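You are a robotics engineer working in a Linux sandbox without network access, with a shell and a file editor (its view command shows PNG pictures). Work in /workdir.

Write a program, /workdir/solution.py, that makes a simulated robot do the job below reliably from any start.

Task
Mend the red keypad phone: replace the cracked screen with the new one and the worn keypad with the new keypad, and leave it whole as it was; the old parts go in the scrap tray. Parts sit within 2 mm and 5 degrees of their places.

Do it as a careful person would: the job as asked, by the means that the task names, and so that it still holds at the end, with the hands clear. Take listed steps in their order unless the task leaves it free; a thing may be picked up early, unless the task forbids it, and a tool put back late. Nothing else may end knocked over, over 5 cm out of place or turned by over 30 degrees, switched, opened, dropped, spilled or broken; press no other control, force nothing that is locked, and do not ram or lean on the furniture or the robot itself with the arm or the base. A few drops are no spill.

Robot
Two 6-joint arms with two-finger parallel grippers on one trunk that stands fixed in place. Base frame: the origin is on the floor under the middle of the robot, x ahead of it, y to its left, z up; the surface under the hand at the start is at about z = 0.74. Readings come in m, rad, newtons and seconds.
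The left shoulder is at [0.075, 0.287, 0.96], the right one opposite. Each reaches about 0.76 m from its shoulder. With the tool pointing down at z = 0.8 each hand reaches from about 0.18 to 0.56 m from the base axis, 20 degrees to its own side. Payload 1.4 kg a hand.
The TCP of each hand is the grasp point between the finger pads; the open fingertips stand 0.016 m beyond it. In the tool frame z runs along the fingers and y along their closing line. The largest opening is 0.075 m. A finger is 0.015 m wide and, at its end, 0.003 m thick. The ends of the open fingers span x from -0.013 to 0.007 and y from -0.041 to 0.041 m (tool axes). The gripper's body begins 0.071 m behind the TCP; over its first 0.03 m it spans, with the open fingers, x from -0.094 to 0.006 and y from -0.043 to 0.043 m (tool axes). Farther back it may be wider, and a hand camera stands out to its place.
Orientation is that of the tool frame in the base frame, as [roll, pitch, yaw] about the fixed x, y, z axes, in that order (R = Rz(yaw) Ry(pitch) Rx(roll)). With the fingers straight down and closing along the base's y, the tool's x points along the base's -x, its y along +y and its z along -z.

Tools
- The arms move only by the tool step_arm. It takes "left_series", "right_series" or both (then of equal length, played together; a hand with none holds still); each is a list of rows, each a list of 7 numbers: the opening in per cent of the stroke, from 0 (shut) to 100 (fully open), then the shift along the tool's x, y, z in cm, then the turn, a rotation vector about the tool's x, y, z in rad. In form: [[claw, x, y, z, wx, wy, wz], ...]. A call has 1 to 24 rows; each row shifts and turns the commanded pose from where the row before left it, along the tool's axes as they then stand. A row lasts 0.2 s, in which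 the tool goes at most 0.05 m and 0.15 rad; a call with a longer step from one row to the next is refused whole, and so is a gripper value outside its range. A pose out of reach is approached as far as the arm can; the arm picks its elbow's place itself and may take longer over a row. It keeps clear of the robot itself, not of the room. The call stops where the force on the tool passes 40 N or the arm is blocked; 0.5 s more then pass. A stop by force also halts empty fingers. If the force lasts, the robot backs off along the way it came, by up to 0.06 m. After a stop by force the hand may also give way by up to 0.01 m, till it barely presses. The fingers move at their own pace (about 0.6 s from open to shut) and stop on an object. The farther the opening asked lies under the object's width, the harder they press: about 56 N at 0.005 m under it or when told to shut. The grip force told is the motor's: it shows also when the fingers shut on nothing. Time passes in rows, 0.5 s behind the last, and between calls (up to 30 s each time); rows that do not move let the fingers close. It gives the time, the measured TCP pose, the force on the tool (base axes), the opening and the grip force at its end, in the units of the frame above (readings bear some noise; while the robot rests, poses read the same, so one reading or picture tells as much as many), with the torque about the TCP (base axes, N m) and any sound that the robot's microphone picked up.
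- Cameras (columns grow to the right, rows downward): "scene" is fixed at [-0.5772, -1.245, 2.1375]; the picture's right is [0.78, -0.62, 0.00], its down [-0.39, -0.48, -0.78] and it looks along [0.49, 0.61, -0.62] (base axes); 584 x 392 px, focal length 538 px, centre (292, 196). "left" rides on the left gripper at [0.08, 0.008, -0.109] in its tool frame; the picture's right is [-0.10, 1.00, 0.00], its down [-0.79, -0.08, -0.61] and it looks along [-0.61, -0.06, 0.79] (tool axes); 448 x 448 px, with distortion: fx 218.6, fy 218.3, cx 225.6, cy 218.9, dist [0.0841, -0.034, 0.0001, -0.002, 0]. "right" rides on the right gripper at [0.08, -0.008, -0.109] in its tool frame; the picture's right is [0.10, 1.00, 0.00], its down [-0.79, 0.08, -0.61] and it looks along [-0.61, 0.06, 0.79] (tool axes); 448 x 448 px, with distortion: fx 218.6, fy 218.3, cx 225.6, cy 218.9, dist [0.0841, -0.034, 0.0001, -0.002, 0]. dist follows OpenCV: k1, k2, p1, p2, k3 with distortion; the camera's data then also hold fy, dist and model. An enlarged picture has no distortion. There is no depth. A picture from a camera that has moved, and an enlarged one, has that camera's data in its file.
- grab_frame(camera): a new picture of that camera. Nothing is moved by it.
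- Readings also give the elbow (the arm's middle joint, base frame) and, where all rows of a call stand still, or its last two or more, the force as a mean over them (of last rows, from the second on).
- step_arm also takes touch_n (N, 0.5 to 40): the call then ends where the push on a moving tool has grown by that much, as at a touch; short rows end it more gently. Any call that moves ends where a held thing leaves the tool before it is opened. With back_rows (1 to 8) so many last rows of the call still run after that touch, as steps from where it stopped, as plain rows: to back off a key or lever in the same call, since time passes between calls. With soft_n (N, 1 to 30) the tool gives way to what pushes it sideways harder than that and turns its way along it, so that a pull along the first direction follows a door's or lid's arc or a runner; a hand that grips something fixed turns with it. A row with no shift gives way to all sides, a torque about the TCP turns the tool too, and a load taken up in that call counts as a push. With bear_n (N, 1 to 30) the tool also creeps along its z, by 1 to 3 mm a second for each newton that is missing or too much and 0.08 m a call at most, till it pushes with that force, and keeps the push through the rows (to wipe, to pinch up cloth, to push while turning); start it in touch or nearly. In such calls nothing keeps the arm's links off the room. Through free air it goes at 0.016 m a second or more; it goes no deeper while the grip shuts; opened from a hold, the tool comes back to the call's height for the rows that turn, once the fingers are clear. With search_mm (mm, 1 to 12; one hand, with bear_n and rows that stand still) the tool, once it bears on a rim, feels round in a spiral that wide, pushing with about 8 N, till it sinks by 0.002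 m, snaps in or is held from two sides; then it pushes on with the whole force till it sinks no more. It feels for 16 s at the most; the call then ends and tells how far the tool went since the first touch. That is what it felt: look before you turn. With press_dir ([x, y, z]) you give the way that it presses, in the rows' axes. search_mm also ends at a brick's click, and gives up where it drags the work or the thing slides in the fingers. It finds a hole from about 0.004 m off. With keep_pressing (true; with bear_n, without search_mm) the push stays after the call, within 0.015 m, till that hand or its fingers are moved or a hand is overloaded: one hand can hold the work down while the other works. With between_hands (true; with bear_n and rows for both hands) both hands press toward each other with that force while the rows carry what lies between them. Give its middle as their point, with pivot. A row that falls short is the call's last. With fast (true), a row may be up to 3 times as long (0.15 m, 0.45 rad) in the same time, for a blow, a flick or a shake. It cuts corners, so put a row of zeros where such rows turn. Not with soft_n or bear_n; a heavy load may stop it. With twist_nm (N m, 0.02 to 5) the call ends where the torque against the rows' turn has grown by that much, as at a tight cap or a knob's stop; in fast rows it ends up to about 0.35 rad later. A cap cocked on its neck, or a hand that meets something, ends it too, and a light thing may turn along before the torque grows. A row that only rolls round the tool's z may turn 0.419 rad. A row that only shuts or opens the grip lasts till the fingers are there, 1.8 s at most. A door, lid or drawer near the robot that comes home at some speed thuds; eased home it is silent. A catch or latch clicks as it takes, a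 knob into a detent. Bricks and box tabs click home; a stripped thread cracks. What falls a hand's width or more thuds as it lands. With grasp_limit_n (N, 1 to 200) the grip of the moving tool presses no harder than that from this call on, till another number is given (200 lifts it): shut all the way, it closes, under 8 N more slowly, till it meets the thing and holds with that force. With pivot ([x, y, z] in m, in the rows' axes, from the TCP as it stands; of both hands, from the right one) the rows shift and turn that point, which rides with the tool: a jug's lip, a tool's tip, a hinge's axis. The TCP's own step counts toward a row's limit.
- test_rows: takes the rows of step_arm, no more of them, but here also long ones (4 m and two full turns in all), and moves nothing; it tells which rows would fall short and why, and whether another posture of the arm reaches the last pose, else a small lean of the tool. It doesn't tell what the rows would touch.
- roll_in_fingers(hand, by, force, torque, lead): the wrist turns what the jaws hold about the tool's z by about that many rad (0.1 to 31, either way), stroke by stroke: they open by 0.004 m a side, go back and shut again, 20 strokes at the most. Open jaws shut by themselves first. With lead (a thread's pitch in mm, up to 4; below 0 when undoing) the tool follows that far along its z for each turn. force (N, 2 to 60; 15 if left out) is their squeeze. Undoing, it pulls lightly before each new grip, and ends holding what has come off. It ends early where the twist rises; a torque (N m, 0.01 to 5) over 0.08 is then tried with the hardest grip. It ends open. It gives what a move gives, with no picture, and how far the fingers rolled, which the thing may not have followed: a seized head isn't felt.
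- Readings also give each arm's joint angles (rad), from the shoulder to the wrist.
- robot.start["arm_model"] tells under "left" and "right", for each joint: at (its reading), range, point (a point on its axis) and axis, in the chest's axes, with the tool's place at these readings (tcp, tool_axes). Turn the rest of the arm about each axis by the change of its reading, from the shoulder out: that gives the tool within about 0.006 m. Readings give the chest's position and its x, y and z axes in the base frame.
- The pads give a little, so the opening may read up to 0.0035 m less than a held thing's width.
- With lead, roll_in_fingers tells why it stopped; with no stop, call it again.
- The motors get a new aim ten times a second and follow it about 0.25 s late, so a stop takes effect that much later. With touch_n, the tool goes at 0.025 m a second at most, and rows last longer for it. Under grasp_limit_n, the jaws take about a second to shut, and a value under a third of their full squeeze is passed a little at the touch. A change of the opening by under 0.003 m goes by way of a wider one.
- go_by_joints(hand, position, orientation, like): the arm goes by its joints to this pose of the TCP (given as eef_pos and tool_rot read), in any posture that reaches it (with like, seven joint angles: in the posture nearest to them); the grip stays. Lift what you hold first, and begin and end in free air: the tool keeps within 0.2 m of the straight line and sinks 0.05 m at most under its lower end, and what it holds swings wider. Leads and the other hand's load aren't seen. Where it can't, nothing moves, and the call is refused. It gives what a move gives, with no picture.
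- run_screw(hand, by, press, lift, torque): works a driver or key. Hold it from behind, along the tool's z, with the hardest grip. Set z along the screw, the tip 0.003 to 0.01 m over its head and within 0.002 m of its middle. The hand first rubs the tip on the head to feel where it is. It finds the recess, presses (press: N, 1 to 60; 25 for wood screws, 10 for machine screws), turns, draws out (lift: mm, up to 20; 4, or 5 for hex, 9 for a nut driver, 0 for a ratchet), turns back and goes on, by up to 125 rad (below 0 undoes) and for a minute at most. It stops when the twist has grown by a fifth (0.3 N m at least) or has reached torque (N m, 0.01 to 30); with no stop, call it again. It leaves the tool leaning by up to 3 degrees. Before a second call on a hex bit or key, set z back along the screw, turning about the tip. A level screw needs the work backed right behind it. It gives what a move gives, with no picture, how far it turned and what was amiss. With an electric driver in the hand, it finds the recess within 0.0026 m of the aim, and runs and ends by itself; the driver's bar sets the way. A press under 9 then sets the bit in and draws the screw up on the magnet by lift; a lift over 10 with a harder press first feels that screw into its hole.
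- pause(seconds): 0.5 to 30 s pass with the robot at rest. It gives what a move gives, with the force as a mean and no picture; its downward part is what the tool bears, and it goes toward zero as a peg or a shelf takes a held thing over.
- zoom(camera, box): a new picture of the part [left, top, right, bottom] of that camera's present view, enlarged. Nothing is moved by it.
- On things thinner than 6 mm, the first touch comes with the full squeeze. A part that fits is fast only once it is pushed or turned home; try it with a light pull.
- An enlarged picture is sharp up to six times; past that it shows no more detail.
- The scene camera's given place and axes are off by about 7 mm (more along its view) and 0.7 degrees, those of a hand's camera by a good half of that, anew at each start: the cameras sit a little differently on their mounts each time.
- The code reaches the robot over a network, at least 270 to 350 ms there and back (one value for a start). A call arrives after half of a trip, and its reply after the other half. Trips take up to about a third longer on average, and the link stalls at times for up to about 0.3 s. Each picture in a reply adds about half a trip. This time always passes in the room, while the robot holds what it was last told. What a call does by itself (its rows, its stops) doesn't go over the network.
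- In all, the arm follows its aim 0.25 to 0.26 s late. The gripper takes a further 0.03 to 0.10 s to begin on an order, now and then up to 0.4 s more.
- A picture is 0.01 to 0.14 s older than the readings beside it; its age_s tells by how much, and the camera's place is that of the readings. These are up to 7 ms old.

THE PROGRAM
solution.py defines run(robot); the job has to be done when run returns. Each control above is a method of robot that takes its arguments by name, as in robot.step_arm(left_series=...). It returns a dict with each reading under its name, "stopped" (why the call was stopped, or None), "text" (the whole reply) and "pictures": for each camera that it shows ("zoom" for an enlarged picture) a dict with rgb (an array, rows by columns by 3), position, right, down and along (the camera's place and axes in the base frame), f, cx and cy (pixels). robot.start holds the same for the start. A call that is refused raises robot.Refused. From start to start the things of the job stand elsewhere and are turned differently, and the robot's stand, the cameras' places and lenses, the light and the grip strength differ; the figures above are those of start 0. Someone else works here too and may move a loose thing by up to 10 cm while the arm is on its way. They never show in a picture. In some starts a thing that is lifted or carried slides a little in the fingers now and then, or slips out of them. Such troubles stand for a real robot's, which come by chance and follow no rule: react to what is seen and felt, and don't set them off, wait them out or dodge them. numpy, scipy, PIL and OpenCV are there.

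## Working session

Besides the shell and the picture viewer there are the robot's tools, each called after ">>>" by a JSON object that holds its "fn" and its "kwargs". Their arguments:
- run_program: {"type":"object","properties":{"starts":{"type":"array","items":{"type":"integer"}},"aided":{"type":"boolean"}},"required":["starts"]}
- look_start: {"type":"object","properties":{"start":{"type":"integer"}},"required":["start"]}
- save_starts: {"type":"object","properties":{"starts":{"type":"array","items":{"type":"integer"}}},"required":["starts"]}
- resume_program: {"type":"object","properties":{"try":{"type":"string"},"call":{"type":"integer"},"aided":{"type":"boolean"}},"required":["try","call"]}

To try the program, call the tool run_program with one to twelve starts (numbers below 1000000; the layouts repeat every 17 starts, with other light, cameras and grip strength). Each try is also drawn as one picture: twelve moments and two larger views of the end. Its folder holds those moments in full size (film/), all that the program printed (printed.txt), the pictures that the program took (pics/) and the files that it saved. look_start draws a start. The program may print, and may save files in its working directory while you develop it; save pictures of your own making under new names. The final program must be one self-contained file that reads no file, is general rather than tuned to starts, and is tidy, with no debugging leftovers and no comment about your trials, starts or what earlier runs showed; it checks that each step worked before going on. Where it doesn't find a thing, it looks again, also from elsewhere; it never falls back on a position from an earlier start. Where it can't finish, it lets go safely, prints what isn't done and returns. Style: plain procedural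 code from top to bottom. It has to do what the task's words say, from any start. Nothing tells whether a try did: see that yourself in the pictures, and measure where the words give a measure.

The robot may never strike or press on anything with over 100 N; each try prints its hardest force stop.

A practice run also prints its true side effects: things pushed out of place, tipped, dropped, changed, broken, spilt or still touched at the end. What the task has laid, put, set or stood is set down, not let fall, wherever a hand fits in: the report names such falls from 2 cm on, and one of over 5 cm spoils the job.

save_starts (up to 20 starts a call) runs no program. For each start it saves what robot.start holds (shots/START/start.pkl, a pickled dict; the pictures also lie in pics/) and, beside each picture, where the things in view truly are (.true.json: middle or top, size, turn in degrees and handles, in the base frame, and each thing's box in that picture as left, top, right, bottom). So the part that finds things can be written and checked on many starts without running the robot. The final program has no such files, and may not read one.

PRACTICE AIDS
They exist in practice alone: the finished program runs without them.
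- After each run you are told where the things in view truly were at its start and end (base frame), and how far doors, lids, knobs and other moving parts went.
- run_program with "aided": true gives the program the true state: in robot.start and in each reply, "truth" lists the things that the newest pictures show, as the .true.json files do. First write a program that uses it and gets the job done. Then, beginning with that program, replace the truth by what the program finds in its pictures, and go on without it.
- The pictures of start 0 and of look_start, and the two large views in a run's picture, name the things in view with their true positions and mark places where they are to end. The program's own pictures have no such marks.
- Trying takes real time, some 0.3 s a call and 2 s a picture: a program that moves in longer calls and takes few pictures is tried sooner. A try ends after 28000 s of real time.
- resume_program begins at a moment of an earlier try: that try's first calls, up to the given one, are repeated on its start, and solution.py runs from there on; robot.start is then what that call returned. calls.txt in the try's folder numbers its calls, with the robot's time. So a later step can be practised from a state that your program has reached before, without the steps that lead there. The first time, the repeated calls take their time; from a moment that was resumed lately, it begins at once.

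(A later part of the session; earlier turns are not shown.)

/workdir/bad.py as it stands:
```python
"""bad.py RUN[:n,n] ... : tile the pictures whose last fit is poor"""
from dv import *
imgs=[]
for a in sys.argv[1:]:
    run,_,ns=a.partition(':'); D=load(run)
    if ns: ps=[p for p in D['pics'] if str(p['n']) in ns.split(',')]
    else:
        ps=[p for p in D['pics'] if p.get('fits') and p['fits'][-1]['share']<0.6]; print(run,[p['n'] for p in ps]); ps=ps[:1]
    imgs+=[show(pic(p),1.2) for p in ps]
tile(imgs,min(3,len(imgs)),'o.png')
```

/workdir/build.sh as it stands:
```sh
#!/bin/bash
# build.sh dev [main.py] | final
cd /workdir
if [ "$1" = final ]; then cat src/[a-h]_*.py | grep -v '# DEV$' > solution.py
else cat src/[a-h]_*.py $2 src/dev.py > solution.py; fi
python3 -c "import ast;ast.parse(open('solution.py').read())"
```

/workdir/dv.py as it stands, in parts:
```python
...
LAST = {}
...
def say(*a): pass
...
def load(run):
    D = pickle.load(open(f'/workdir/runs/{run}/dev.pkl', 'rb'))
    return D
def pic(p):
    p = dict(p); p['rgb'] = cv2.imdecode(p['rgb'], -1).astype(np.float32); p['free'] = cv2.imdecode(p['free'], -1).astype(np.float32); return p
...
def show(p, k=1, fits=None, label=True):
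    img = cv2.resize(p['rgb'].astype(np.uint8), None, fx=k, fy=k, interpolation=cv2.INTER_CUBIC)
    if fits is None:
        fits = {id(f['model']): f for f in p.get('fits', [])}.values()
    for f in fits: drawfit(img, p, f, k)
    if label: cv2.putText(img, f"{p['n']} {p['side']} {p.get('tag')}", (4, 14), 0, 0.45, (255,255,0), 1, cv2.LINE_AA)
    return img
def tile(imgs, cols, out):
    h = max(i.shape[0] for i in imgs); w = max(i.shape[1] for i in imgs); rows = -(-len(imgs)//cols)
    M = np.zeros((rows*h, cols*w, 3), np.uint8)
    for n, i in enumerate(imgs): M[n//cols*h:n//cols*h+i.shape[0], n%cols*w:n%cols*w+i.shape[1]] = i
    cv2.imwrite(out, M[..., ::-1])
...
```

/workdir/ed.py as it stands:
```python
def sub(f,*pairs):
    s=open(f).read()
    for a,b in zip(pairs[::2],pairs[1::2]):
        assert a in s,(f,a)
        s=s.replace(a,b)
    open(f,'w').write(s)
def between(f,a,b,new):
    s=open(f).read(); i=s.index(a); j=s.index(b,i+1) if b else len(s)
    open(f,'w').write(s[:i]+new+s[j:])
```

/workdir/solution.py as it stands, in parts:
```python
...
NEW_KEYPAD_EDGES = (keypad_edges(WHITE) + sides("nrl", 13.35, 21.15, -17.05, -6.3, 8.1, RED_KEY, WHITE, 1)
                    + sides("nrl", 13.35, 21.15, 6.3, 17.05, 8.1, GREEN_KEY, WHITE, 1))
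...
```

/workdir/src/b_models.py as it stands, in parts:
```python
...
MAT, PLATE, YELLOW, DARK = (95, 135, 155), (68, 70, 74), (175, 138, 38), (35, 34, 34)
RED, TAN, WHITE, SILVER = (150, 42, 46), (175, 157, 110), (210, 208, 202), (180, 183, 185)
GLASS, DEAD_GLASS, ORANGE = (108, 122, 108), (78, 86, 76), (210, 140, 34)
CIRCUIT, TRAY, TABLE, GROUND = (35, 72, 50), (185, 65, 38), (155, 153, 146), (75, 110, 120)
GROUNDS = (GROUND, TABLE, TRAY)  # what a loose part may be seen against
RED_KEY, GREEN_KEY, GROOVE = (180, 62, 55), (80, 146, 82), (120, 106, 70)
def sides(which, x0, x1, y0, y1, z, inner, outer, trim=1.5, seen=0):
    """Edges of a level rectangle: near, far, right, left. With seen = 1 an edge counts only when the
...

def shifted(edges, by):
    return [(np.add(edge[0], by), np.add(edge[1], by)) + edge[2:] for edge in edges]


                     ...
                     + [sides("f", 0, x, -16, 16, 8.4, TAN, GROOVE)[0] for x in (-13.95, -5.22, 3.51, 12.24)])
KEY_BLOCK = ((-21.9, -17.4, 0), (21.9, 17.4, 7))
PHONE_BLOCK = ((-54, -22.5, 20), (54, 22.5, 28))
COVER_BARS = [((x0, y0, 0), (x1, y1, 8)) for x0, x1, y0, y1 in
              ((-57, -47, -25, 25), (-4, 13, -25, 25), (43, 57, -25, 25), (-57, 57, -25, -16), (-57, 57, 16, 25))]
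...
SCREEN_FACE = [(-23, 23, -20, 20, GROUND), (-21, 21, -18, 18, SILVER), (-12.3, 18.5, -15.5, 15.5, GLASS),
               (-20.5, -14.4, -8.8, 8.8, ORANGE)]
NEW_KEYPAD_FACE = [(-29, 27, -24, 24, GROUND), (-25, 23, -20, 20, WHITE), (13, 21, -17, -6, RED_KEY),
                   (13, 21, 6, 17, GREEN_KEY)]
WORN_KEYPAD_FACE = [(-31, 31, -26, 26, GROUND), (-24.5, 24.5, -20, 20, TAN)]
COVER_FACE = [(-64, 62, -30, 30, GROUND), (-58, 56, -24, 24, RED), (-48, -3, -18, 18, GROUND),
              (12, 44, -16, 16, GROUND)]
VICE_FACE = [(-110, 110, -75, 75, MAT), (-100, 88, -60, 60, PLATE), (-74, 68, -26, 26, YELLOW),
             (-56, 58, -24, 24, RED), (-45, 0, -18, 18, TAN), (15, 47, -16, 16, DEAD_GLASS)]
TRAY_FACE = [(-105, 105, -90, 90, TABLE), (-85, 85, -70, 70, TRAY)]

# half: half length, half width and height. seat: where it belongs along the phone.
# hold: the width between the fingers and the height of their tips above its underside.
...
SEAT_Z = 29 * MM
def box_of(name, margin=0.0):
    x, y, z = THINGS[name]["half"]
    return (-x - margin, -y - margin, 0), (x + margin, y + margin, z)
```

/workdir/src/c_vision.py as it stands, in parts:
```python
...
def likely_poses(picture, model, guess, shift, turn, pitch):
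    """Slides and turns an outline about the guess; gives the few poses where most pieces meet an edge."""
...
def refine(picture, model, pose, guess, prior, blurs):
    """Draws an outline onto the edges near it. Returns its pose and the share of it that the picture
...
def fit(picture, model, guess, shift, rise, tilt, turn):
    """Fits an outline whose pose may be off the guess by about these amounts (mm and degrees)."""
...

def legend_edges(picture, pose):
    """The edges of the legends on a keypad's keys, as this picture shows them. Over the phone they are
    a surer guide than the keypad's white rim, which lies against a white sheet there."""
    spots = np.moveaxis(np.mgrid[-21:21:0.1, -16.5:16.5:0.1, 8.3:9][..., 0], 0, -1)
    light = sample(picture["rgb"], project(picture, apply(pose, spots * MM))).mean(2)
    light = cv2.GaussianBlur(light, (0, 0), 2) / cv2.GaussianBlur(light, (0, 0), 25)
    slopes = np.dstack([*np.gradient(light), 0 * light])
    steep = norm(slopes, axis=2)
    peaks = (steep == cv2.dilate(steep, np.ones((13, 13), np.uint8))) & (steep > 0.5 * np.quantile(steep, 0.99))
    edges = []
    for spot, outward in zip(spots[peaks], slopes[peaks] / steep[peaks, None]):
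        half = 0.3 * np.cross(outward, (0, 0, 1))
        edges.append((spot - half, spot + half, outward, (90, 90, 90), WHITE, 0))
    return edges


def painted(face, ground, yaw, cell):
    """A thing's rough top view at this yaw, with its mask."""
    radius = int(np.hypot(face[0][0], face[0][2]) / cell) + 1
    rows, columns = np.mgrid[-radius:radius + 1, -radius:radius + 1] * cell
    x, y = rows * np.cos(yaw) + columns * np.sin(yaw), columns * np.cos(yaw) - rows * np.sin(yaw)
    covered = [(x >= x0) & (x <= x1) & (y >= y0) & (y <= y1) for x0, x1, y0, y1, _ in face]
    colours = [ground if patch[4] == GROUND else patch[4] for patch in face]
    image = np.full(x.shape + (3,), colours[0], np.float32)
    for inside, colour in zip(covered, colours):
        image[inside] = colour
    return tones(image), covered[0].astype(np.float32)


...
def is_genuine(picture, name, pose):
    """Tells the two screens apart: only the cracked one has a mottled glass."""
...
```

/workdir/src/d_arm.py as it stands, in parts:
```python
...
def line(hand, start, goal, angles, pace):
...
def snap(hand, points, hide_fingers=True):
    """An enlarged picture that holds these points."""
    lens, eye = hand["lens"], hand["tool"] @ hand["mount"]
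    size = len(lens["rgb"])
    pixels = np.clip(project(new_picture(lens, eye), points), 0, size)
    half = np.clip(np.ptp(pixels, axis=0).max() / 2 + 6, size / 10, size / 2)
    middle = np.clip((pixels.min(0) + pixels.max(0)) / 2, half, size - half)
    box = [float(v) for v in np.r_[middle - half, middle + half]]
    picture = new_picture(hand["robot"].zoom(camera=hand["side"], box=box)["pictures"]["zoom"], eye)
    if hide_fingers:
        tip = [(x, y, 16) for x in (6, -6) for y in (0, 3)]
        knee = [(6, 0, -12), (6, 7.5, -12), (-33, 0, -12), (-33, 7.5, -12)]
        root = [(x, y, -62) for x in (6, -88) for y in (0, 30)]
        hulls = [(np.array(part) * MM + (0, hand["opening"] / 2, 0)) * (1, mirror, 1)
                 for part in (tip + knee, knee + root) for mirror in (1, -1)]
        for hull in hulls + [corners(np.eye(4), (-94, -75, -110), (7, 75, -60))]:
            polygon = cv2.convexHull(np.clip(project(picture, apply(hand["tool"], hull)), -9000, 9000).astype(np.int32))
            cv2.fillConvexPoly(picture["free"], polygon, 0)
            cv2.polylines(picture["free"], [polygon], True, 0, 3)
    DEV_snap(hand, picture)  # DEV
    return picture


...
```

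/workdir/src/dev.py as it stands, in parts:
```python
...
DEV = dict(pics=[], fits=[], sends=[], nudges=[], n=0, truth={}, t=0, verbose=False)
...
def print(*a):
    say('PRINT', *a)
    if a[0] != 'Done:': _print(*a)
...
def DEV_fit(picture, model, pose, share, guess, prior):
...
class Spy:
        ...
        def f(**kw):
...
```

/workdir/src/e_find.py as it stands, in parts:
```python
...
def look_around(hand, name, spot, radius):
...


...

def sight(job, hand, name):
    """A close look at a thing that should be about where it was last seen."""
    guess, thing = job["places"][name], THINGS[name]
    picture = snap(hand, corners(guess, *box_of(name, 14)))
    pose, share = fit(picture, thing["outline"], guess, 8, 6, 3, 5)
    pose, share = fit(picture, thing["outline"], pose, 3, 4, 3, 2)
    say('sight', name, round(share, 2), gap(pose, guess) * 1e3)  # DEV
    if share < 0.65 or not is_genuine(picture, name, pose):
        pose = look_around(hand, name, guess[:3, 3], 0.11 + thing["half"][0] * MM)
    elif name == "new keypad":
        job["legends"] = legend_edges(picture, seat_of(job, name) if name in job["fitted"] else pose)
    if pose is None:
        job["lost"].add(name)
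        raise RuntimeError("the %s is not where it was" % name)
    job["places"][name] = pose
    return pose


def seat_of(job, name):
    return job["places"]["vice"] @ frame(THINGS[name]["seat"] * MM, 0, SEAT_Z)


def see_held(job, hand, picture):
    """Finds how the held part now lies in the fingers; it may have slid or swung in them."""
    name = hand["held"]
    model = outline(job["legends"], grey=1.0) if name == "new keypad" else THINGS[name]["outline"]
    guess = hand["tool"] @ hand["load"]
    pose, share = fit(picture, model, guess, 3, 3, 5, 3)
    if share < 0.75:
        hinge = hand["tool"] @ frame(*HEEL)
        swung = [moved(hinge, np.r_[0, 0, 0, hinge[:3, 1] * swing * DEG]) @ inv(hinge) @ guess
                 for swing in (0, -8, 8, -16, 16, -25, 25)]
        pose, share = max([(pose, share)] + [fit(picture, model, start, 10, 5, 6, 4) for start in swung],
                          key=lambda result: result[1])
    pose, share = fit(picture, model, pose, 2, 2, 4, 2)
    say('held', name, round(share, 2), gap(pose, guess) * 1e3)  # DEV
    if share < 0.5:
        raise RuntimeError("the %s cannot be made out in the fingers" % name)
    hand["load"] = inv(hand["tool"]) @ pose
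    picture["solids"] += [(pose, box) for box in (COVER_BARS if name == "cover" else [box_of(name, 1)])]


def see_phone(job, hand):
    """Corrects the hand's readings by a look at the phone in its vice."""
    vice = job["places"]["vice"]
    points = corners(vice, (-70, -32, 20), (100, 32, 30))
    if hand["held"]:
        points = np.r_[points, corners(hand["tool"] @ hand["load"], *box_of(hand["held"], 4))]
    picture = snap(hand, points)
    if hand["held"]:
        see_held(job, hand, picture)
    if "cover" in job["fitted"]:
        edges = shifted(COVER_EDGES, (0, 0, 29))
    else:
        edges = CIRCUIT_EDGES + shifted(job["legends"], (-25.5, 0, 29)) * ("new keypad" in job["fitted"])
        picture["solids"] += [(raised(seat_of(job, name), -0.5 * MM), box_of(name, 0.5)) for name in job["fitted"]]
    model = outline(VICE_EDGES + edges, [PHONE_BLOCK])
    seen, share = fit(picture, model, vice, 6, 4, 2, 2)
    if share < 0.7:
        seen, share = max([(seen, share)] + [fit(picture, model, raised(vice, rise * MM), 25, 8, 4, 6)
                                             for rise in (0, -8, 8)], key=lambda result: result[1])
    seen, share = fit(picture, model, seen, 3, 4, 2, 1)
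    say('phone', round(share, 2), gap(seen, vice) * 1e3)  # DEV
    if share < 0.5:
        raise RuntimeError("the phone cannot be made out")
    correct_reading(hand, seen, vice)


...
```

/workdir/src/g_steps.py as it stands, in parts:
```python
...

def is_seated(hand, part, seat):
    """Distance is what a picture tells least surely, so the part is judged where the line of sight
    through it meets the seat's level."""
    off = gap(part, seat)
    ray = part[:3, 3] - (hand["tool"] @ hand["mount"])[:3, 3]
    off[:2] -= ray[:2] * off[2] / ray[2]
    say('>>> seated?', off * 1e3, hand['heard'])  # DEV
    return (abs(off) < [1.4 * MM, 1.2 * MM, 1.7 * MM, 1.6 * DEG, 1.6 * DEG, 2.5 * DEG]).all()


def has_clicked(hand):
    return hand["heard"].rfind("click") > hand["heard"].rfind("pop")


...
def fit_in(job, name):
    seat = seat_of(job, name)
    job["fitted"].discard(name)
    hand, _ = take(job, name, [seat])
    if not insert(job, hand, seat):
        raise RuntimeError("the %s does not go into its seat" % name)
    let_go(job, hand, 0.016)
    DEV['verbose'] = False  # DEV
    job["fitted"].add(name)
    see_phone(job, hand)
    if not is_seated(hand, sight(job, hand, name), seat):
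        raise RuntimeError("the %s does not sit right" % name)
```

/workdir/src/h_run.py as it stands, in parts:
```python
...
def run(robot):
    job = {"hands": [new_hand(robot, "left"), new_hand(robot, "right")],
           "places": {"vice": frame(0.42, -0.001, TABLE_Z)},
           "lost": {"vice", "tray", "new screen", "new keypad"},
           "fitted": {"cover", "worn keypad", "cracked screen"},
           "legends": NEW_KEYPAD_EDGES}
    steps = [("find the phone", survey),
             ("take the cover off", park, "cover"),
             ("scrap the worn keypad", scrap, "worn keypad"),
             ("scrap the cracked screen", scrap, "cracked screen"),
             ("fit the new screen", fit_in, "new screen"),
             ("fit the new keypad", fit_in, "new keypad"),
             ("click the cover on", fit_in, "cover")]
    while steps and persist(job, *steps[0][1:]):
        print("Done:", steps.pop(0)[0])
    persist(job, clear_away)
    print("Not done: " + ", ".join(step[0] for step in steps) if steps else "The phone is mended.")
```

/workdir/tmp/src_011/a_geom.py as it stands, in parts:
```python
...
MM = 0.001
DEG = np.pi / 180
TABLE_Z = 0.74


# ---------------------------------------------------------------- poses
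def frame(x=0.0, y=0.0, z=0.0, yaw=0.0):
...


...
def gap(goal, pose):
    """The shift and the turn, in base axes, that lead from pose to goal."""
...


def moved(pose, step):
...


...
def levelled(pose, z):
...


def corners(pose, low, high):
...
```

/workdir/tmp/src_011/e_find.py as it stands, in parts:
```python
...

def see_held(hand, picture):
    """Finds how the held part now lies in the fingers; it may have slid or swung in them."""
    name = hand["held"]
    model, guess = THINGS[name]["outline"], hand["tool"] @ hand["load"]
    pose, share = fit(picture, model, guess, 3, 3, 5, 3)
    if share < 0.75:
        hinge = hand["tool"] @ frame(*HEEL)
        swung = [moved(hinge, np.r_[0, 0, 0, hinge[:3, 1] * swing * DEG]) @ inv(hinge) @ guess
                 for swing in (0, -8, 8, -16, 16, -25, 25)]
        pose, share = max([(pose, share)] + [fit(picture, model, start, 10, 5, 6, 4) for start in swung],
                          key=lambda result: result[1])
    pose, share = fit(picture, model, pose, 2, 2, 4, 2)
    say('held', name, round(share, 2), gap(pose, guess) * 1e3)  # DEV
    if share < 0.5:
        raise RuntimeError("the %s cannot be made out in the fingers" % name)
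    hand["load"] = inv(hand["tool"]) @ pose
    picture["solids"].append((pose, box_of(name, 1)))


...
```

```bash
cd /workdir && cat > e1.py <<'E'
from ed import *
between('src/c_vision.py','def legend_edges','def painted','')
between('src/b_models.py','def shifted','KEY_BLOCK = ','''def placed(edges, pose):
    turn, shift = pose[:3, :3], pose[:3, 3] / MM
    return [(turn @ start + shift, turn @ end + shift, turn @ outward, *rest) for start, end, outward, *rest in edges]


def rim_edges(colour):
    return (sides("nrl", -24.6, 24.6, -20.05, 20.05, 1.1, colour, GROUNDS, 6, 1)
            + sides("nrl", -24.6, 24.6, -20.05, 20.05, 0.25, colour, GROUNDS, 6, -1)
            + sides("f", -22.2, 22.2, -17.9, 17.9, 7.35, colour, GROUNDS, 3, 1))


def digit_edges(ink, key, skip=0):
    """Both sides of the strokes of a keypad's digits, but for those within 'skip' of its middle line."""
    bars = ([("nf", x, y, 0.42, 0.35) for x, y in CROSS_STROKES] + [("rl", x, y, 0.35, 0.5) for x, y in LONG_STROKES])
    return [edge for which, x, y, dx, dy in bars if abs(y) >= skip
            for edge in sides(which, x - dx, x + dx, y - dy, y + dy, 8.36, ink, key, 0)]


CROSS_STROKES = [(6.4, 13.1), (6.4, 10.6), (10.8, 0.1), (6.4, -0.6), (10.8, -11.6), (8.6, -11.6), (6.4, -11.6),
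                 (-1.2, 12.6), (2.2, -0.3), (0.4, -0.1), (-2.2, 0.1), (2.2, -11.8), (0.3, -11.9), (-2.2, -11.7),
                 (-6.3, 12.6), (-6.4, 0.1), (-8.6, 0.1), (-10.9, 0.1), (-6.5, -11.6), (-9, -11.4), (-10.9, -11.6),
                 (-15.1, 0.1), (-19.5, 0.1)]
LONG_STROKES = [(8.6, 11.6), (9.8, -1.1), (9.8, -12.7), (7.5, -12.8), (0.5, 10.8), (1.2, 1.1), (-0.8, -1.3),
                (-0.1, -10.4), (-0.8, -12.9), (-7.4, 1.2), (-9.8, 1.3), (-7.4, -1.1), (-9.8, -1.2), (-7.8, -10.4),
                (-8.6, -12.9), (-17.3, 1.3), (-17.3, -1.2), (-10.5, 12.2)]
PLATE_EDGES = sides("nrl", -95, 95, -60, 60, 8.8, PLATE, MAT, 12, 1)
VICE_EDGES = (sides("f", -95, 95.4, -60, 60, 8.8, PLATE, MAT, 12, 1)
              + sides("frl", -68, -56.85, -25.95, 25.95, 25.75, YELLOW, PLATE, seen=1)
              + sides("frl", 56.85, 68, -25.95, 25.95, 25.75, YELLOW, PLATE, seen=1)
              + sides("f", 77.8, 89.05, -25.15, 25.15, 10.3, WHITE, PLATE))
CIRCUIT_EDGES = (sides("nrl", -55.8, 55.8, -23.65, 23.65, 29.2, CIRCUIT, (55, 56, 60), 8)
                 + sides("f", -55.8, 55.8, -23.65, 23.65, 29.2, CIRCUIT, YELLOW, 8))
COVER_EDGES = (sides("nfrl", -55.9, 55.9, -23.96, 23.96, 0.2, RED, PLATE, 10, -1)
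               + sides("nfrl", -56.2, 56.2, -23.85, 23.85, 7.25, RED, PLATE, 10, 1)
               + sides("nfrl", 11.93, 43.75, -16.3, 16.3, 8, DEAD_GLASS, RED, 2, -1)
               + sides("nfrl", -48.05, -2.85, -18.1, 18.1, 8, (110, 110, 100), RED, 2, -1))
SCREEN_RIM = sides("nfrl", -21, 21, -17.92, 17.92, 4.95, SILVER, GROUNDS, 2, 1)
SCREEN_MARKS = (sides("nfrl", -12.3, 18.55, -15.47, 15.47, 5, GLASS, SILVER, 1)
                + sides("frl", -20.5, -14.4, -8.78, 8.78, 5, ORANGE, SILVER, 1) * 2)
COLOURED_KEYS = (sides("nrl", 13.4, 21, -17.03, -6.4, 7.72, RED_KEY, WHITE, 1)
                 + sides("nrl", 13.4, 21, 6.4, 17.03, 7.72, GREEN_KEY, WHITE, 1))
NEW_KEYPAD_MARKS = COLOURED_KEYS + digit_edges((90, 90, 90), WHITE)
WORN_KEYPAD_EDGES = (rim_edges(TAN) + sides("rl", -20, 20, -5.27, 5.27, 8.4, TAN, GROOVE)
                     + [sides("f", 0, x, -16, 16, 8.4, TAN, GROOVE)[0] for x in (-13.95, -5.22, 3.51, 12.24)])
''')
between('src/b_models.py','# half: half length','SEAT_Z','''# half: half length, half width and height. outline: for views from afar. detail: for close views.
# seat: where it belongs along the phone. hold: the width between the fingers and the height of their tips.
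SCREEN = {"half": (21, 18, 5), "face": SCREEN_FACE, "seat": 25.5, "hold": (36, 1.2),
          "outline": outline(SCREEN_RIM + SCREEN_MARKS, grey=0.6), "detail": outline(SCREEN_MARKS, grey=0.6)}
KEYPAD = {"half": (24.5, 20, 8.5), "seat": -25.5, "hold": (36, 2.7)}
COVER_OUTLINE = outline(COVER_EDGES, grey=0.2)
TRAY_OUTLINE = outline(sides("nfrl", -85, 85, -70, 70, 24, TRAY, TABLE, 15, 1)
                       + sides("nfrl", -84.5, 84.5, -69.5, 69.5, 2, TRAY, TABLE, 15, -1), grey=0.1, slack=1.2)
THINGS = {
    "vice": {"half": (95, 60, 26), "face": VICE_FACE,
             "outline": outline(VICE_EDGES + PLATE_EDGES + placed(COVER_EDGES, frame(z=SEAT_Z)), [PHONE_BLOCK])},
    "tray": {"half": (85, 70, 24), "face": TRAY_FACE, "outline": TRAY_OUTLINE, "detail": TRAY_OUTLINE},
    "cover": {"half": (56, 24, 8), "face": COVER_FACE, "seat": 0, "hold": (48, 3.5),
              "outline": COVER_OUTLINE, "detail": COVER_OUTLINE},
    "new screen": SCREEN,
    "cracked screen": dict(SCREEN, face=SCREEN_FACE + [(-3, 14, -9, 4, DEAD_GLASS)]),
    "new keypad": dict(KEYPAD, face=NEW_KEYPAD_FACE, detail=outline(NEW_KEYPAD_MARKS, grey=0.6),
                       outline=outline(rim_edges(WHITE) + COLOURED_KEYS * 2, [KEY_BLOCK])),
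    "worn keypad": dict(KEYPAD, face=WORN_KEYPAD_FACE, outline=outline(WORN_KEYPAD_EDGES, [KEY_BLOCK]),
                        detail=outline(WORN_KEYPAD_EDGES + digit_edges(GROOVE, TAN, 5), [KEY_BLOCK])),
}
@@''')
sub('src/b_models.py','@@SEAT_Z = 29 * MM\n','')
sub('src/a_geom.py','TABLE_Z = 0.74\n','TABLE_Z = 0.74\nSEAT_Z = 0.029  # height of the phone\'s circuit board over the table\n')
between('src/e_find.py','def sight(','def seat_of','''def sight(job, hand, name):
    """A close look at a thing where it was last seen, and if it is gone from there a wider one."""
    model, guess = THINGS[name]["detail"], job["places"][name]
    for wide in (False, True):
        if wide:
            guess = look_around(hand, name, guess[:3, 3], 0.11 + THINGS[name]["half"][0] * MM)
        if guess is not None:
            picture = snap(hand, corners(guess, *box_of(name, 14)))
            pose, share = fit(picture, model, guess, 10, 6, 3, 5)
            pose, share = fit(picture, model, pose, 3, 4, 3, 2)
            say('sight', name, round(share, 2), gap(pose, guess) * 1e3)  # DEV
            if share > 0.7 and is_genuine(picture, name, pose):
                job["places"][name] = pose
                return pose
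    job["lost"].add(name)
    raise RuntimeError("the %s is not where it was" % name)


''')
sub('src/e_find.py','''    model = outline(job["legends"], grey=1.0) if name == "new keypad" else THINGS[name]["outline"]
    guess = hand["tool"] @ hand["load"]
''','''    model, guess = THINGS[name]["detail"], hand["tool"] @ hand["load"]
''','see_held(job, hand,','see_held(hand,','''    if share < 0.5:
        raise RuntimeError("the %s cannot''','''    if share < 0.65:
        raise RuntimeError("the %s cannot''','if share < 0.75:','if share < 0.8:')
sub('src/f_handle.py','see_held(job, hand,','see_held(hand,')
between('src/e_find.py','    if "cover" in job["fitted"]:','    seen, share = fit(picture, model, vice, 6','''    model = phone_outline(job)
''')
sub('src/e_find.py','def see_phone(','''def phone_outline(job):
    """The vice and the phone as far as it is put together."""
    poses = {name: inv(job["places"]["vice"]) @ job["places"][name] for name in job["fitted"]}
    if "cover" in poses:
        return outline(VICE_EDGES + placed(COVER_EDGES, frame(z=SEAT_Z)), [PHONE_BLOCK])
    marks = placed(NEW_KEYPAD_MARKS, poses["new keypad"]) if "new keypad" in poses else []
    parts = [np.add(box_of(name, 0.5), (THINGS[name]["seat"], 0, 28.5)) for name in poses]
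    return outline(VICE_EDGES + CIRCUIT_EDGES + marks, [PHONE_BLOCK] + parts)


def see_phone(''')
between('src/g_steps.py','def is_seated','def has_clicked','''def settled(hand, part, seat):
    """Distance is what a picture tells least surely: slides a part along the line of sight to the seat's level."""
    ray = part[:3, 3] - (hand["tool"] @ hand["mount"])[:3, 3]
    return frame(*ray * (seat[2, 3] - part[2, 3]) / ray[2]) @ part


def is_seated(hand, part, seat):
    off = gap(settled(hand, part, seat), seat)
    off[2] = part[2, 3] - seat[2, 3]
    say('>>> seated?', off * 1e3, hand['heard'])  # DEV
    return (abs(off) < [1.4 * MM, 1.2 * MM, 1.5 * MM, 1.6 * DEG, 1.6 * DEG, 2.5 * DEG]).all()


''')
between('src/g_steps.py','    job["fitted"].add(name)',None,'''    see_phone(job, hand)
    pose = sight(job, hand, name)
    if not is_seated(hand, pose, seat):
        raise RuntimeError("the %s does not sit right" % name)
    job["places"][name] = levelled(settled(hand, pose, seat), seat[2, 3])
    job["fitted"].add(name)


''')
sub('src/g_steps.py','''    see_phone(job, hand)
    pose = sight''','''    see_phone(job, hand, name)
    pose = sight''','''    job["fitted"].discard(name)
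''','')
sub('src/e_find.py','''def see_phone(job, hand):
    """Corrects the hand's readings by a look at the phone in its vice."""''','''def see_phone(job, hand, loose=None):
    """Corrects the hand's readings by a look at the phone in its vice, past any held or loose part."""''',
'''    if hand["held"]:
        see_held(hand, picture)
''','''    if hand["held"]:
        see_held(hand, picture)
        picture["solids"] = solids_of(hand["held"], hand["tool"] @ hand["load"])
    if loose:
        picture["solids"] = solids_of(loose, job["places"][loose])
''','''    picture["solids"] += [(pose, box) for box in (COVER_BARS if name == "cover" else [box_of(name, 1)])]
''','''

def solids_of(name, pose):
    return [(pose, box) for box in (COVER_BARS if name == "cover" else [box_of(name, 1)])]
''')
E
python3 e1.py && ./build.sh dev && cat > t27.py <<'E'
"""share of the detail models over logged close views, and lock rate from perturbed guesses"""
from dv import *
rng=np.random.default_rng(0); R={}
for run in sys.argv[1:]:
    for q in load(run)['pics']:
        fs=[f for f in q.get('fits',[]) if f['prior'] in((3,4,3,2),(2,2,4,2)) and abs(f['model']['at'][:,0]).max()<.06]
        name=[n for n in THINGS if q['tag'].endswith(n)]
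        if not fs or not name or rng.random()>.6: continue
        name=name[0]; m=THINGS[name]['detail']; q=pic(q); q['solids']=[]
        T,s=fit(q,m,fs[-1]['pose'],10,6,3,5); T,s=fit(q,m,T,3,4,3,2); bad=[]
        for k in range(3):
            g=moved(T,rng.uniform(-1,1,6)*[7e-3,7e-3,4e-3,.04,.04,.07]); U,s2=fit(q,m,g,10,6,3,5); U,s2=fit(q,m,U,3,4,3,2)
            if norm(gap(U,T)[:3])>1e-3: bad.append(round(float(s2),2))
        g=moved(T,np.array([rng.choice([-1,1])*.018,0,0,0,0,0])); U,s2=fit(q,m,g,10,6,3,5); U,s2=fit(q,m,U,3,4,3,2)
        R.setdefault(name,[]).append((s,bad,s2 if norm(gap(U,T)[:3])>1e-3 else 0,run,q['n']))
for n,r in R.items():
    r.sort(key=lambda a:a[0]); print(n,len(r),'low',[(round(float(a[0]),2),a[3][-2:],a[4]) for a in r[:3]],'med',round(r[len(r)//2][0],2),'missed',sum([a[1] for a in r],[]),'alias',np.sort([a[2] for a in r])[-4:])
E
python3 t27.py 013_start11 014_start15 014_start8
```

```text
cover 30 low [(0.98, '11', 20), (0.98, '15', 155), (0.99, '15', 176)] med 1.0 missed [] alias [0.56 0.58 0.58 0.59]
worn keypad 15 low [(0.94, '11', 37), (0.94, 't8', 35), (0.94, '15', 52)] med 0.97 missed [] alias [0.67 0.67 0.67 0.68]
cracked screen 15 low [(1.0, '11', 78), (1.0, '11', 57), (1.0, '15', 74)] med 1.0 missed [] alias [0.49 0.51 0.58 0.58]
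new screen 34 low [(0.75, '15', 92), (0.75, '15', 98), (0.83, '15', 90)] med 1.0 missed [] alias [0.47 0.56 0.57 0.68]
new keypad 36 low [(0.36, 't8', 132), (0.52, 't8', 130), (0.6, 't8', 135)] med 0.99 missed [0.22, 0.52, 0.32, 0.95, 0.95, 0.95, 0.55, 0.98, 0.58, 0.78, 0.61, 0.96, 0.48, 0.65, 0.41, 0.48, 0.43, 0.6, 0.5, 0.63, 0.49, 0.55, 0.5, 0.66, 0.49, 0.59, 0.5, 0.57, 0.2, 0.25, 0.39, 0.57, 0.27, 0.25, 0.47, 0.31, 0.53, 0.46, 0.57, 0.2, 0.5, 0.23, 0.29, 0.57, 0.46, 0.48, 0.44, 0.69] alias [0.67 0.68 0.71 0.95]
```

```bash
cd /workdir && cat > e1.py <<'E'
from ed import *
between('src/c_vision.py','    pitch = max(shift * MM / 12','    DEV_fit(','''    results = []
    for pitch in {max(shift * MM / count, 0.7 / scale, 1.2 * model["slack"]) for count in (10, 28)}:
        blurs = np.geomspace(2 * max(1, pitch * scale), max(1, model["slack"] * scale), 4)
        starts = [guess] + likely_poses(picture, model, guess, shift * MM, turn * DEG, pitch)
        results += [refine(picture, model, start, guess, prior, blurs) for start in starts]
    pose, share = max(results, key=lambda result: result[1])
''')
E
python3 e1.py; time python3 t27.py 013_start11 014_start15 014_start8
```

```text
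cover 30 low [(0.98, '11', 20), (0.98, '15', 155), (0.99, '15', 176)] med 1.0 missed [] alias [0.56 0.56 0.56 0.58]
worn keypad 15 low [(0.94, '15', 52), (0.94, '11', 37), (0.94, 't8', 35)] med 0.97 missed [] alias [0.67 0.67 0.67 0.68]
cracked screen 15 low [(1.0, '11', 78), (1.0, '11', 57), (1.0, '15', 74)] med 1.0 missed [] alias [0.51 0.54 0.58 0.58]
new screen 34 low [(0.75, '15', 92), (0.75, '15', 98), (0.75, '15', 94)] med 1.0 missed [] alias [0.43 0.56 0.57 0.58]
new keypad 36 low [(0.42, 't8', 132), (0.55, 't8', 130), (0.56, 't8', 135)] med 0.99 missed [0.29, 0.94, 0.94, 0.95, 0.95, 0.95, 0.55, 0.98, 0.5, 0.78, 0.62, 0.95, 0.46, 0.57, 0.5, 0.51, 0.43, 0.6, 0.62, 0.49, 0.58, 0.48, 0.6, 0.5, 0.47, 0.49, 0.47, 0.49, 0.4, 0.63, 0.24, 0.44, 0.3, 0.23, 0.35, 0.69, 0.41, 0.48, 0.49, 0.45, 0.23, 0.31, 0.38, 0.41, 0.58, 0.76, 0.48, 0.43, 0.64, 0.7] alias [0.66 0.7  0.7  0.95]
real	2m52.975s
user	5m11.204s
sys	0m12.291s
```

```bash
cd /workdir && cat > t28.py <<'E'
from dv import *
cv2.setNumThreads(1)
pics,Ts,ref,acc=pickle.load(open('tmp/leg.pkl','rb'))
pics=[dict(q,rgb=q['rgb'].astype(np.float32)) for q in pics[::2]]; Ts=Ts[::2]
for label,m in eval(sys.argv[1]).items():
    rng=np.random.default_rng(0); bad=[]; good=[]
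    for q,T in zip(pics,Ts):
        T,s=fit(q,m,T,1,4,3,2); good.append(s)
        for k in range(2):
            d=rng.uniform(-1,1,6)*[7e-3,7e-3,4e-3,.04,.04,.07]
            U,s2=fit(q,m,moved(T,d),10,6,3,5); U,s2=fit(q,m,U,3,4,3,2)
            if norm(gap(U,T)[:3])>1e-3: bad.append((q['n'],round(float(s2),2),(d[:3]*1e3).round().tolist()))
    print(label,np.sort(good)[:4],len(bad),bad[:8])
E
export OMP_NUM_THREADS=1 OPENBLAS_NUM_THREADS=1; python3 t28.py "{'a':outline(COLOURED_KEYS*3+digit_edges((90,90,90),WHITE),grey=.25),'c':outline(COLOURED_KEYS*3+digit_edges((130,130,130),WHITE),grey=.25)}" & python3 t28.py "{'b':outline(COLOURED_KEYS*6+digit_edges((90,90,90),WHITE),grey=.2),'o':THINGS['new keypad']['detail']}"; wait
```

```text
a [0.91 0.94 0.94 0.95] 0 []
c [0.92 0.95 0.95 0.95] 1 [(163, 0.41, [0.0, 4.0, 4.0])]
b [0.91 0.93 0.94 0.94] 0 []
o [0.9  0.92 0.93 0.93] 18 [(153, 0.5, [5.0, -7.0, 2.0]), (154, 0.54, [-0.0, 5.0, 3.0]), (158, 0.47, [-6.0, 5.0, 2.0]), (128, 0.54, [6.0, -1.0, 2.0]), (132, 0.5, [-1.0, 3.0, 2.0]), (137, 0.49, [-5.0, 7.0, 3.0]), (117, 0.62, [-1.0, 6.0, -4.0]), (122, 0.63, [-0.0, 7.0, 2.0])]
```

```bash
cd /workdir && cat > e1.py <<'E'
from ed import *
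between('src/c_vision.py','    results = []\n','    DEV_fit(','''    pitch = max(shift * MM / 14, 0.7 / scale, 1.2 * model["slack"])
    blurs = np.geomspace(2.2 * max(1, pitch * scale), max(1, model["slack"] * scale), 4)
    starts = [guess] + likely_poses(picture, model, guess, shift * MM, turn * DEG, pitch)
    pose, share = max((refine(picture, model, start, guess, prior, blurs) for start in starts), key=lambda r: r[1])
''')
sub('src/b_models.py','NEW_KEYPAD_MARKS = COLOURED_KEYS +','NEW_KEYPAD_MARKS = COLOURED_KEYS * 3 +','outline(NEW_KEYPAD_MARKS, grey=0.6)','outline(NEW_KEYPAD_MARKS, grey=0.25)','COLOURED_KEYS * 2, [KEY_BLOCK])','COLOURED_KEYS * 2, [KEY_BLOCK], grey=0.3)')
sub('src/e_find.py','share > 0.7 and is_genuine','share > 0.72 and is_genuine')
E
python3 e1.py; export OMP_NUM_THREADS=1 OPENBLAS_NUM_THREADS=1; python3 t28.py "{'o':THINGS['new keypad']['detail']}"; python3 - <<'E'
from dv import *
im=[]
for q in load('014_start15')['pics']:
    if q['n'] in (90,92,98):
        q=pic(q); q['solids']=[]; f=[f for f in q['fits'] if abs(f['model']['at'][:,0]).max()<.06][-1]
        T,s=fit(q,THINGS['new screen']['detail'],f['pose'],3,4,3,2); print(s); im.append(show(q,1.2,[dict(LAST)]))
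tile(im,3,'o.png')
E
```

```text
o [0.91 0.93 0.94 0.95] 2 [(124, 0.58, [-4.0, 6.0, -1.0]), (181, 0.48, [-1.0, 7.0, 3.0])]
0.9166097458358763
0.7498741148867707
0.7499923086954965
```

View /workdir/o.png

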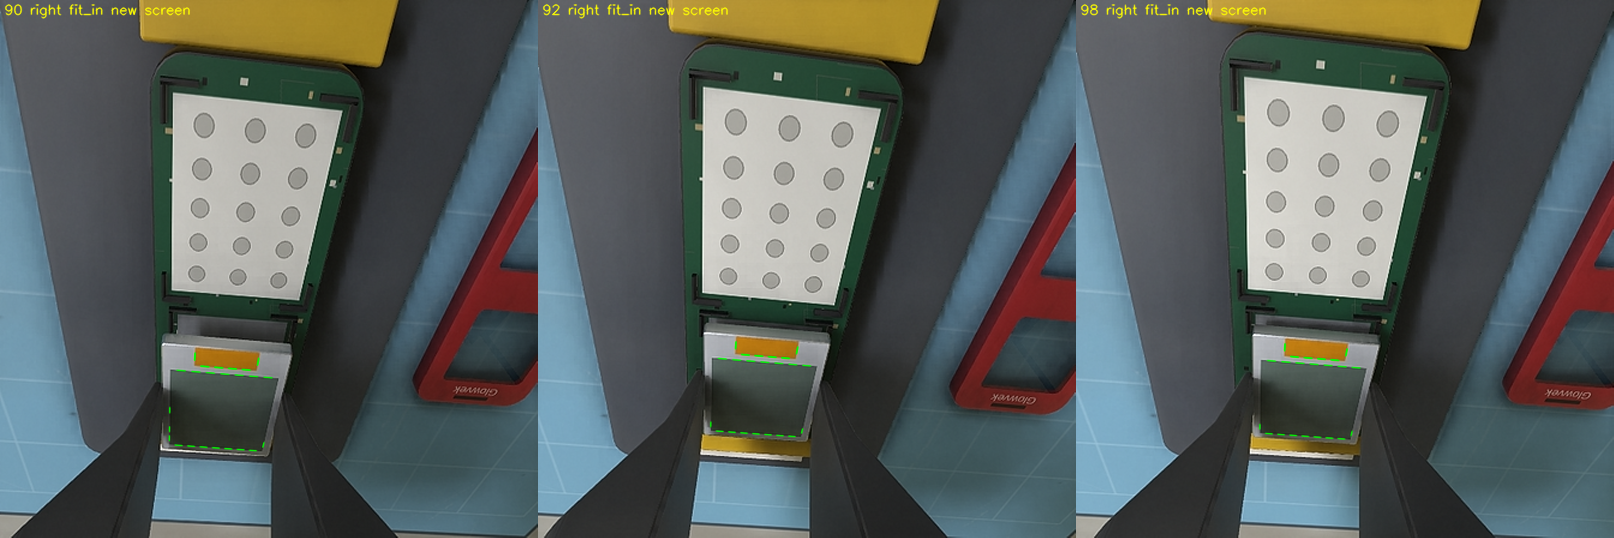

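```bash
cd /workdir && cat > e1.py <<'E'
from ed import *
sub('src/d_arm.py','tip = [(x, y, 16) for x in (6, -6) for y in (0, 3)]','tip = [(x, y, 10 if hand["held"] else 16) for x in (6, -8) for y in (0.5, 3)]')
E
python3 e1.py; ./build.sh dev
```

```text
(no output)
```

>>> {"fn": "run_program", "kwargs": {"starts": [14,8], "aided": true}}

```text
start 14: the program ran to its end; ended at 0 s after 0 calls; force stops 0; side effects: none; picture: runs/015_start14/film.png
truly, at the start (base frame, m): new screen middle [0.346, -0.266, 0.755], turned -60.0 degrees; new keypad middle [0.27, -0.311, 0.757], turned -60.0 degrees; keypad phone body middle [0.355, -0.04, 0.766], turned -90.0 degrees; red front cover middle [0.355, -0.04, 0.773], turned -90.0 degrees; cracked screen middle [0.38, -0.04, 0.772], turned -90.0 degrees; worn keypad middle [0.329, -0.04, 0.773], turned -90.0 degrees; mend scrap top [0.358, 0.23, 0.744], turned -85.0 degrees; spares board middle [0.305, -0.29, 0.746], turned -60.0 degrees; phone vice middle [0.355, -0.04, 0.753], turned -90.0 degrees; scrap tray middle [0.358, 0.23, 0.752], turned -85.0 degrees; leaflet middle [0.602, -0.06, 0.873], turned -92.0 degrees; orange cloth middle [0.619, -0.371, 0.757], its own corners [[0.601, -0.398, 0.741], [0.632, -0.461, 0.741], [0.639, -0.432, 0.767], [0.612, -0.385, 0.8]], 16% lying open
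truly, at the end (base frame, m): new screen middle [0.346, -0.266, 0.755], turned -60.0 degrees; new keypad middle [0.27, -0.311, 0.757], turned -60.0 degrees; keypad phone body middle [0.355, -0.04, 0.766], turned -90.0 degrees; red front cover middle [0.355, -0.04, 0.773], turned -90.0 degrees; cracked screen middle [0.38, -0.04, 0.772], turned -90.0 degrees; worn keypad middle [0.329, -0.04, 0.773], turned -90.0 degrees; mend scrap top [0.358, 0.23, 0.744], turned -85.0 degrees; spares board middle [0.305, -0.29, 0.746], turned -60.0 degrees; phone vice middle [0.355, -0.04, 0.753], turned -90.0 degrees; scrap tray middle [0.358, 0.23, 0.752], turned -85.0 degrees; leaflet middle [0.602, -0.06, 0.873], turned -92.0 degrees; orange cloth middle [0.619, -0.371, 0.757], its own corners [[0.601, -0.398, 0.741], [0.632, -0.461, 0.741], [0.639, -0.432, 0.767], [0.612, -0.385, 0.8]], 16% lying open
EXC NameError("name 'NEW_KEYPAD_EDGES' is not defined")

start 8: the program ran to its end; ended at 0 s after 0 calls; force stops 0; side effects: none; picture: runs/015_start8/film.png
truly, at the start (base frame, m): new screen middle [0.563, -0.121, 0.755], turned -97.0 degrees; new keypad middle [0.476, -0.11, 0.757], turned -97.0 degrees; keypad phone body middle [0.505, 0.06, 0.766], turned -90.0 degrees; red front cover middle [0.505, 0.06, 0.773], turned -90.0 degrees; cracked screen middle [0.531, 0.06, 0.772], turned -90.0 degrees; worn keypad middle [0.48, 0.06, 0.773], turned -90.0 degrees; mend scrap top [0.498, 0.365, 0.744], turned -69.0 degrees; scrap tray middle [0.498, 0.365, 0.752], turned -69.0 degrees; phone vice middle [0.505, 0.06, 0.753], turned -90.0 degrees
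truly, at the end (base frame, m): new screen middle [0.563, -0.121, 0.755], turned -97.0 degrees; new keypad middle [0.476, -0.11, 0.757], turned -97.0 degrees; keypad phone body middle [0.505, 0.06, 0.766], turned -90.0 degrees; red front cover middle [0.505, 0.06, 0.773], turned -90.0 degrees; cracked screen middle [0.531, 0.06, 0.772], turned -90.0 degrees; worn keypad middle [0.48, 0.06, 0.773], turned -90.0 degrees; mend scrap top [0.498, 0.365, 0.744], turned -69.0 degrees; scrap tray middle [0.498, 0.365, 0.752], turned -69.0 degrees; phone vice middle [0.505, 0.06, 0.753], turned -90.0 degrees
EXC NameError("name 'NEW_KEYPAD_EDGES' is not defined")
```

```bash
cd /workdir && cat > lint.py <<'E'
import ast, builtins, symtable, re, sys
src=open('/workdir/solution.py').read(); top=symtable.symtable(src,'s','exec')
defined={s.get_name() for s in top.get_symbols() if s.is_assigned() or s.is_imported() or s.is_namespace()}; used=set()
def walk(t):
    for s in t.get_symbols():
        if s.is_referenced() and (s.is_global() or t is top): used.add(s.get_name())
        if t is not top and s.is_local() and not s.is_referenced() and s.get_name() not in('_','.0') and not t.get_name().startswith('DEV') and not any(s.get_name() in [x.get_name() for x in c.get_symbols()] for c in t.get_children()) and t.get_type()!='class' and 'CLASS' not in str(t.get_type()).upper(): print('unused local',t.get_name(),s.get_name())
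    for c in t.get_children(): walk(c)
walk(top)
und=used-defined-set(dir(builtins))
if und: print('UNDEFINED',und)
un=defined-used-{'run','true_pose','scene_zoom','os'}
if un: print('unused',un)
for i,l in enumerate(src.split('# ======== DEV')[0].split('\n')):
    if len(l)>120 and not l.endswith('# DEV'): print('long',i+1,l[:40])
tree=ast.parse(src); sig={n.name:n.args for n in tree.body if isinstance(n,ast.FunctionDef)}
for n in ast.walk(tree):
    if isinstance(n,ast.Call) and isinstance(n.func,ast.Name) and n.func.id in sig and not any(isinstance(a,ast.Starred) for a in n.args):
        a=sig[n.func.id]; k=len(n.args)
        if (k>len(a.args) and not a.vararg) or k+len(n.keywords)<len(a.args)-len(a.defaults): print('ARGS',n.func.id,n.lineno)
E
sed -i 's|^python3 -c.*|python3 lint.py|' build.sh; python3 - <<'E'
from ed import *
sub('src/h_run.py',''',
           "legends": NEW_KEYPAD_EDGES}''','}')
E
./build.sh dev
```

```text
unused local sides inner
unused local sides outer
unused local sides seen
unused local sides edges
unused local placed turn
unused local placed shift
unused local digit_edges ink
unused local digit_edges key
unused local digit_edges skip
unused local sensitivity normal
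unused local painted ground
unused local painted y
unused local press force
unused local wiggle middle
unused local travel clearance
unused local see_held hinge
unused local solids_of pose
unused local choose_grasp hands
unused local resting_places spots
unused local slots name
unused local insert drop
unused local note self
unused {'DARK'}
```

>>> {"fn": "run_program", "kwargs": {"starts": [14,8], "aided": true}}

```text
start 14: the program ran to its end; ended at 640 s after 341 calls; force stops 0; side effects: none; picture: runs/016_start14/film.png
truly, at the start (base frame, m): new screen middle [0.346, -0.266, 0.755], turned -60.0 degrees; new keypad middle [0.27, -0.311, 0.757], turned -60.0 degrees; keypad phone body middle [0.355, -0.04, 0.766], turned -90.0 degrees; red front cover middle [0.355, -0.04, 0.773], turned -90.0 degrees; cracked screen middle [0.38, -0.04, 0.772], turned -90.0 degrees; worn keypad middle [0.329, -0.04, 0.773], turned -90.0 degrees; mend scrap top [0.358, 0.23, 0.744], turned -85.0 degrees; spares board middle [0.305, -0.29, 0.746], turned -60.0 degrees; phone vice middle [0.355, -0.04, 0.753], turned -90.0 degrees; scrap tray middle [0.358, 0.23, 0.752], turned -85.0 degrees; leaflet middle [0.602, -0.06, 0.873], turned -92.0 degrees; orange cloth middle [0.619, -0.371, 0.757], its own corners [[0.601, -0.398, 0.741], [0.632, -0.461, 0.741], [0.639, -0.432, 0.767], [0.612, -0.385, 0.8]], 16% lying open
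truly, at the end (base frame, m): new screen middle [0.356, 0.065, 0.751], turned -87.0 degrees; new keypad middle [0.305, 0.062, 0.753], turned -87.0 degrees; keypad phone body middle [0.33, 0.063, 0.745], turned -87.0 degrees; red front cover middle [0.33, 0.063, 0.753], turned -88.0 degrees; cracked screen middle [0.315, 0.228, 0.746], turned -85.0 degrees; worn keypad middle [0.375, 0.23, 0.748], turned -85.0 degrees; mend scrap top [0.358, 0.23, 0.744], turned -85.0 degrees; spares board middle [0.305, -0.29, 0.746], turned -60.0 degrees; phone vice middle [0.355, -0.04, 0.753], turned -90.0 degrees; scrap tray middle [0.358, 0.23, 0.752], turned -85.0 degrees; leaflet middle [0.602, -0.06, 0.873], turned -92.0 degrees; orange cloth middle [0.619, -0.371, 0.757], its own corners [[0.601, -0.398, 0.741], [0.632, -0.461, 0.741], [0.639, -0.432, 0.767], [0.612, -0.385, 0.8]], 16% lying open; green cloth middle [0.615, 0.288, 0.757], its own corners [[0.62, 0.396, 0.741], [0.656, 0.274, 0.748], [0.607, 0.235, 0.783], [0.536, 0.371, 0.741]], 35% lying open
Trying again: the cover does not go into its seat
Trying again: the cover does not go into its seat
Trying again: the cover does not go into its seat
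Trying again: the cover does not go into its seat
Trying again: the cover does not line up with its seat
Trying again: the phone cannot be made out
Trying again: the cover does not line up with its seat
Trying again: the phone cannot be made out
Trying again: the cover is not where it was
Trying again: the left hand does not reach [0.3 0.3 0.9]
Trying again: the left hand does not reach [0.3 0.3 0.9]
Trying again: the left hand does not reach [0.3 0.3 0.9]
Trying again: the left hand does not reach [0.3 0.3 0.9]
Trying again: the left hand does not reach [0.3 0.3 0.9]
Trying again: the left hand does not reach [0.3 0.3 0.9]
Trying again: the left hand does not reach [0.3 0.3 0.9]
Not done: click the cover on

start 8: the program ran to its end; ended at 733 s after 375 calls; force stops 0; side effects: none; picture: runs/016_start8/film.png
truly, at the start (base frame, m): new screen middle [0.563, -0.121, 0.755], turned -97.0 degrees; new keypad middle [0.476, -0.11, 0.757], turned -97.0 degrees; keypad phone body middle [0.505, 0.06, 0.766], turned -90.0 degrees; red front cover middle [0.505, 0.06, 0.773], turned -90.0 degrees; cracked screen middle [0.531, 0.06, 0.772], turned -90.0 degrees; worn keypad middle [0.48, 0.06, 0.773], turned -90.0 degrees; mend scrap top [0.498, 0.365, 0.744], turned -69.0 degrees; scrap tray middle [0.498, 0.365, 0.752], turned -69.0 degrees; phone vice middle [0.505, 0.06, 0.753], turned -90.0 degrees
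truly, at the end (base frame, m): new screen middle [0.531, 0.06, 0.772], turned -90.0 degrees; new keypad middle [0.48, 0.06, 0.773], turned -90.0 degrees; keypad phone body middle [0.505, 0.06, 0.766], turned -90.0 degrees; red front cover middle [0.495, 0.161, 0.744], turned -91.0 degrees; cracked screen middle [0.459, 0.348, 0.746], turned -69.0 degrees; worn keypad middle [0.512, 0.372, 0.748], turned -68.0 degrees; mend scrap top [0.498, 0.364, 0.744], turned -69.0 degrees; scrap tray middle [0.498, 0.364, 0.752], turned -69.0 degrees; spares board middle [0.515, -0.115, 0.746], turned -97.0 degrees; phone vice middle [0.505, 0.06, 0.753], turned -90.0 degrees
Trying again: the new keypad does not sit right
Trying again: the cover does not go into its seat
Trying again: the cover does not go into its seat
Trying again: the cover does not go into its seat
Trying again: the cover does not go into its seat
Trying again: the cover does not go into its seat
Trying again: the cover does not go into its seat
Trying again: the cover does not go into its seat
Trying again: the cover does not go into its seat
Not done: click the cover on
```

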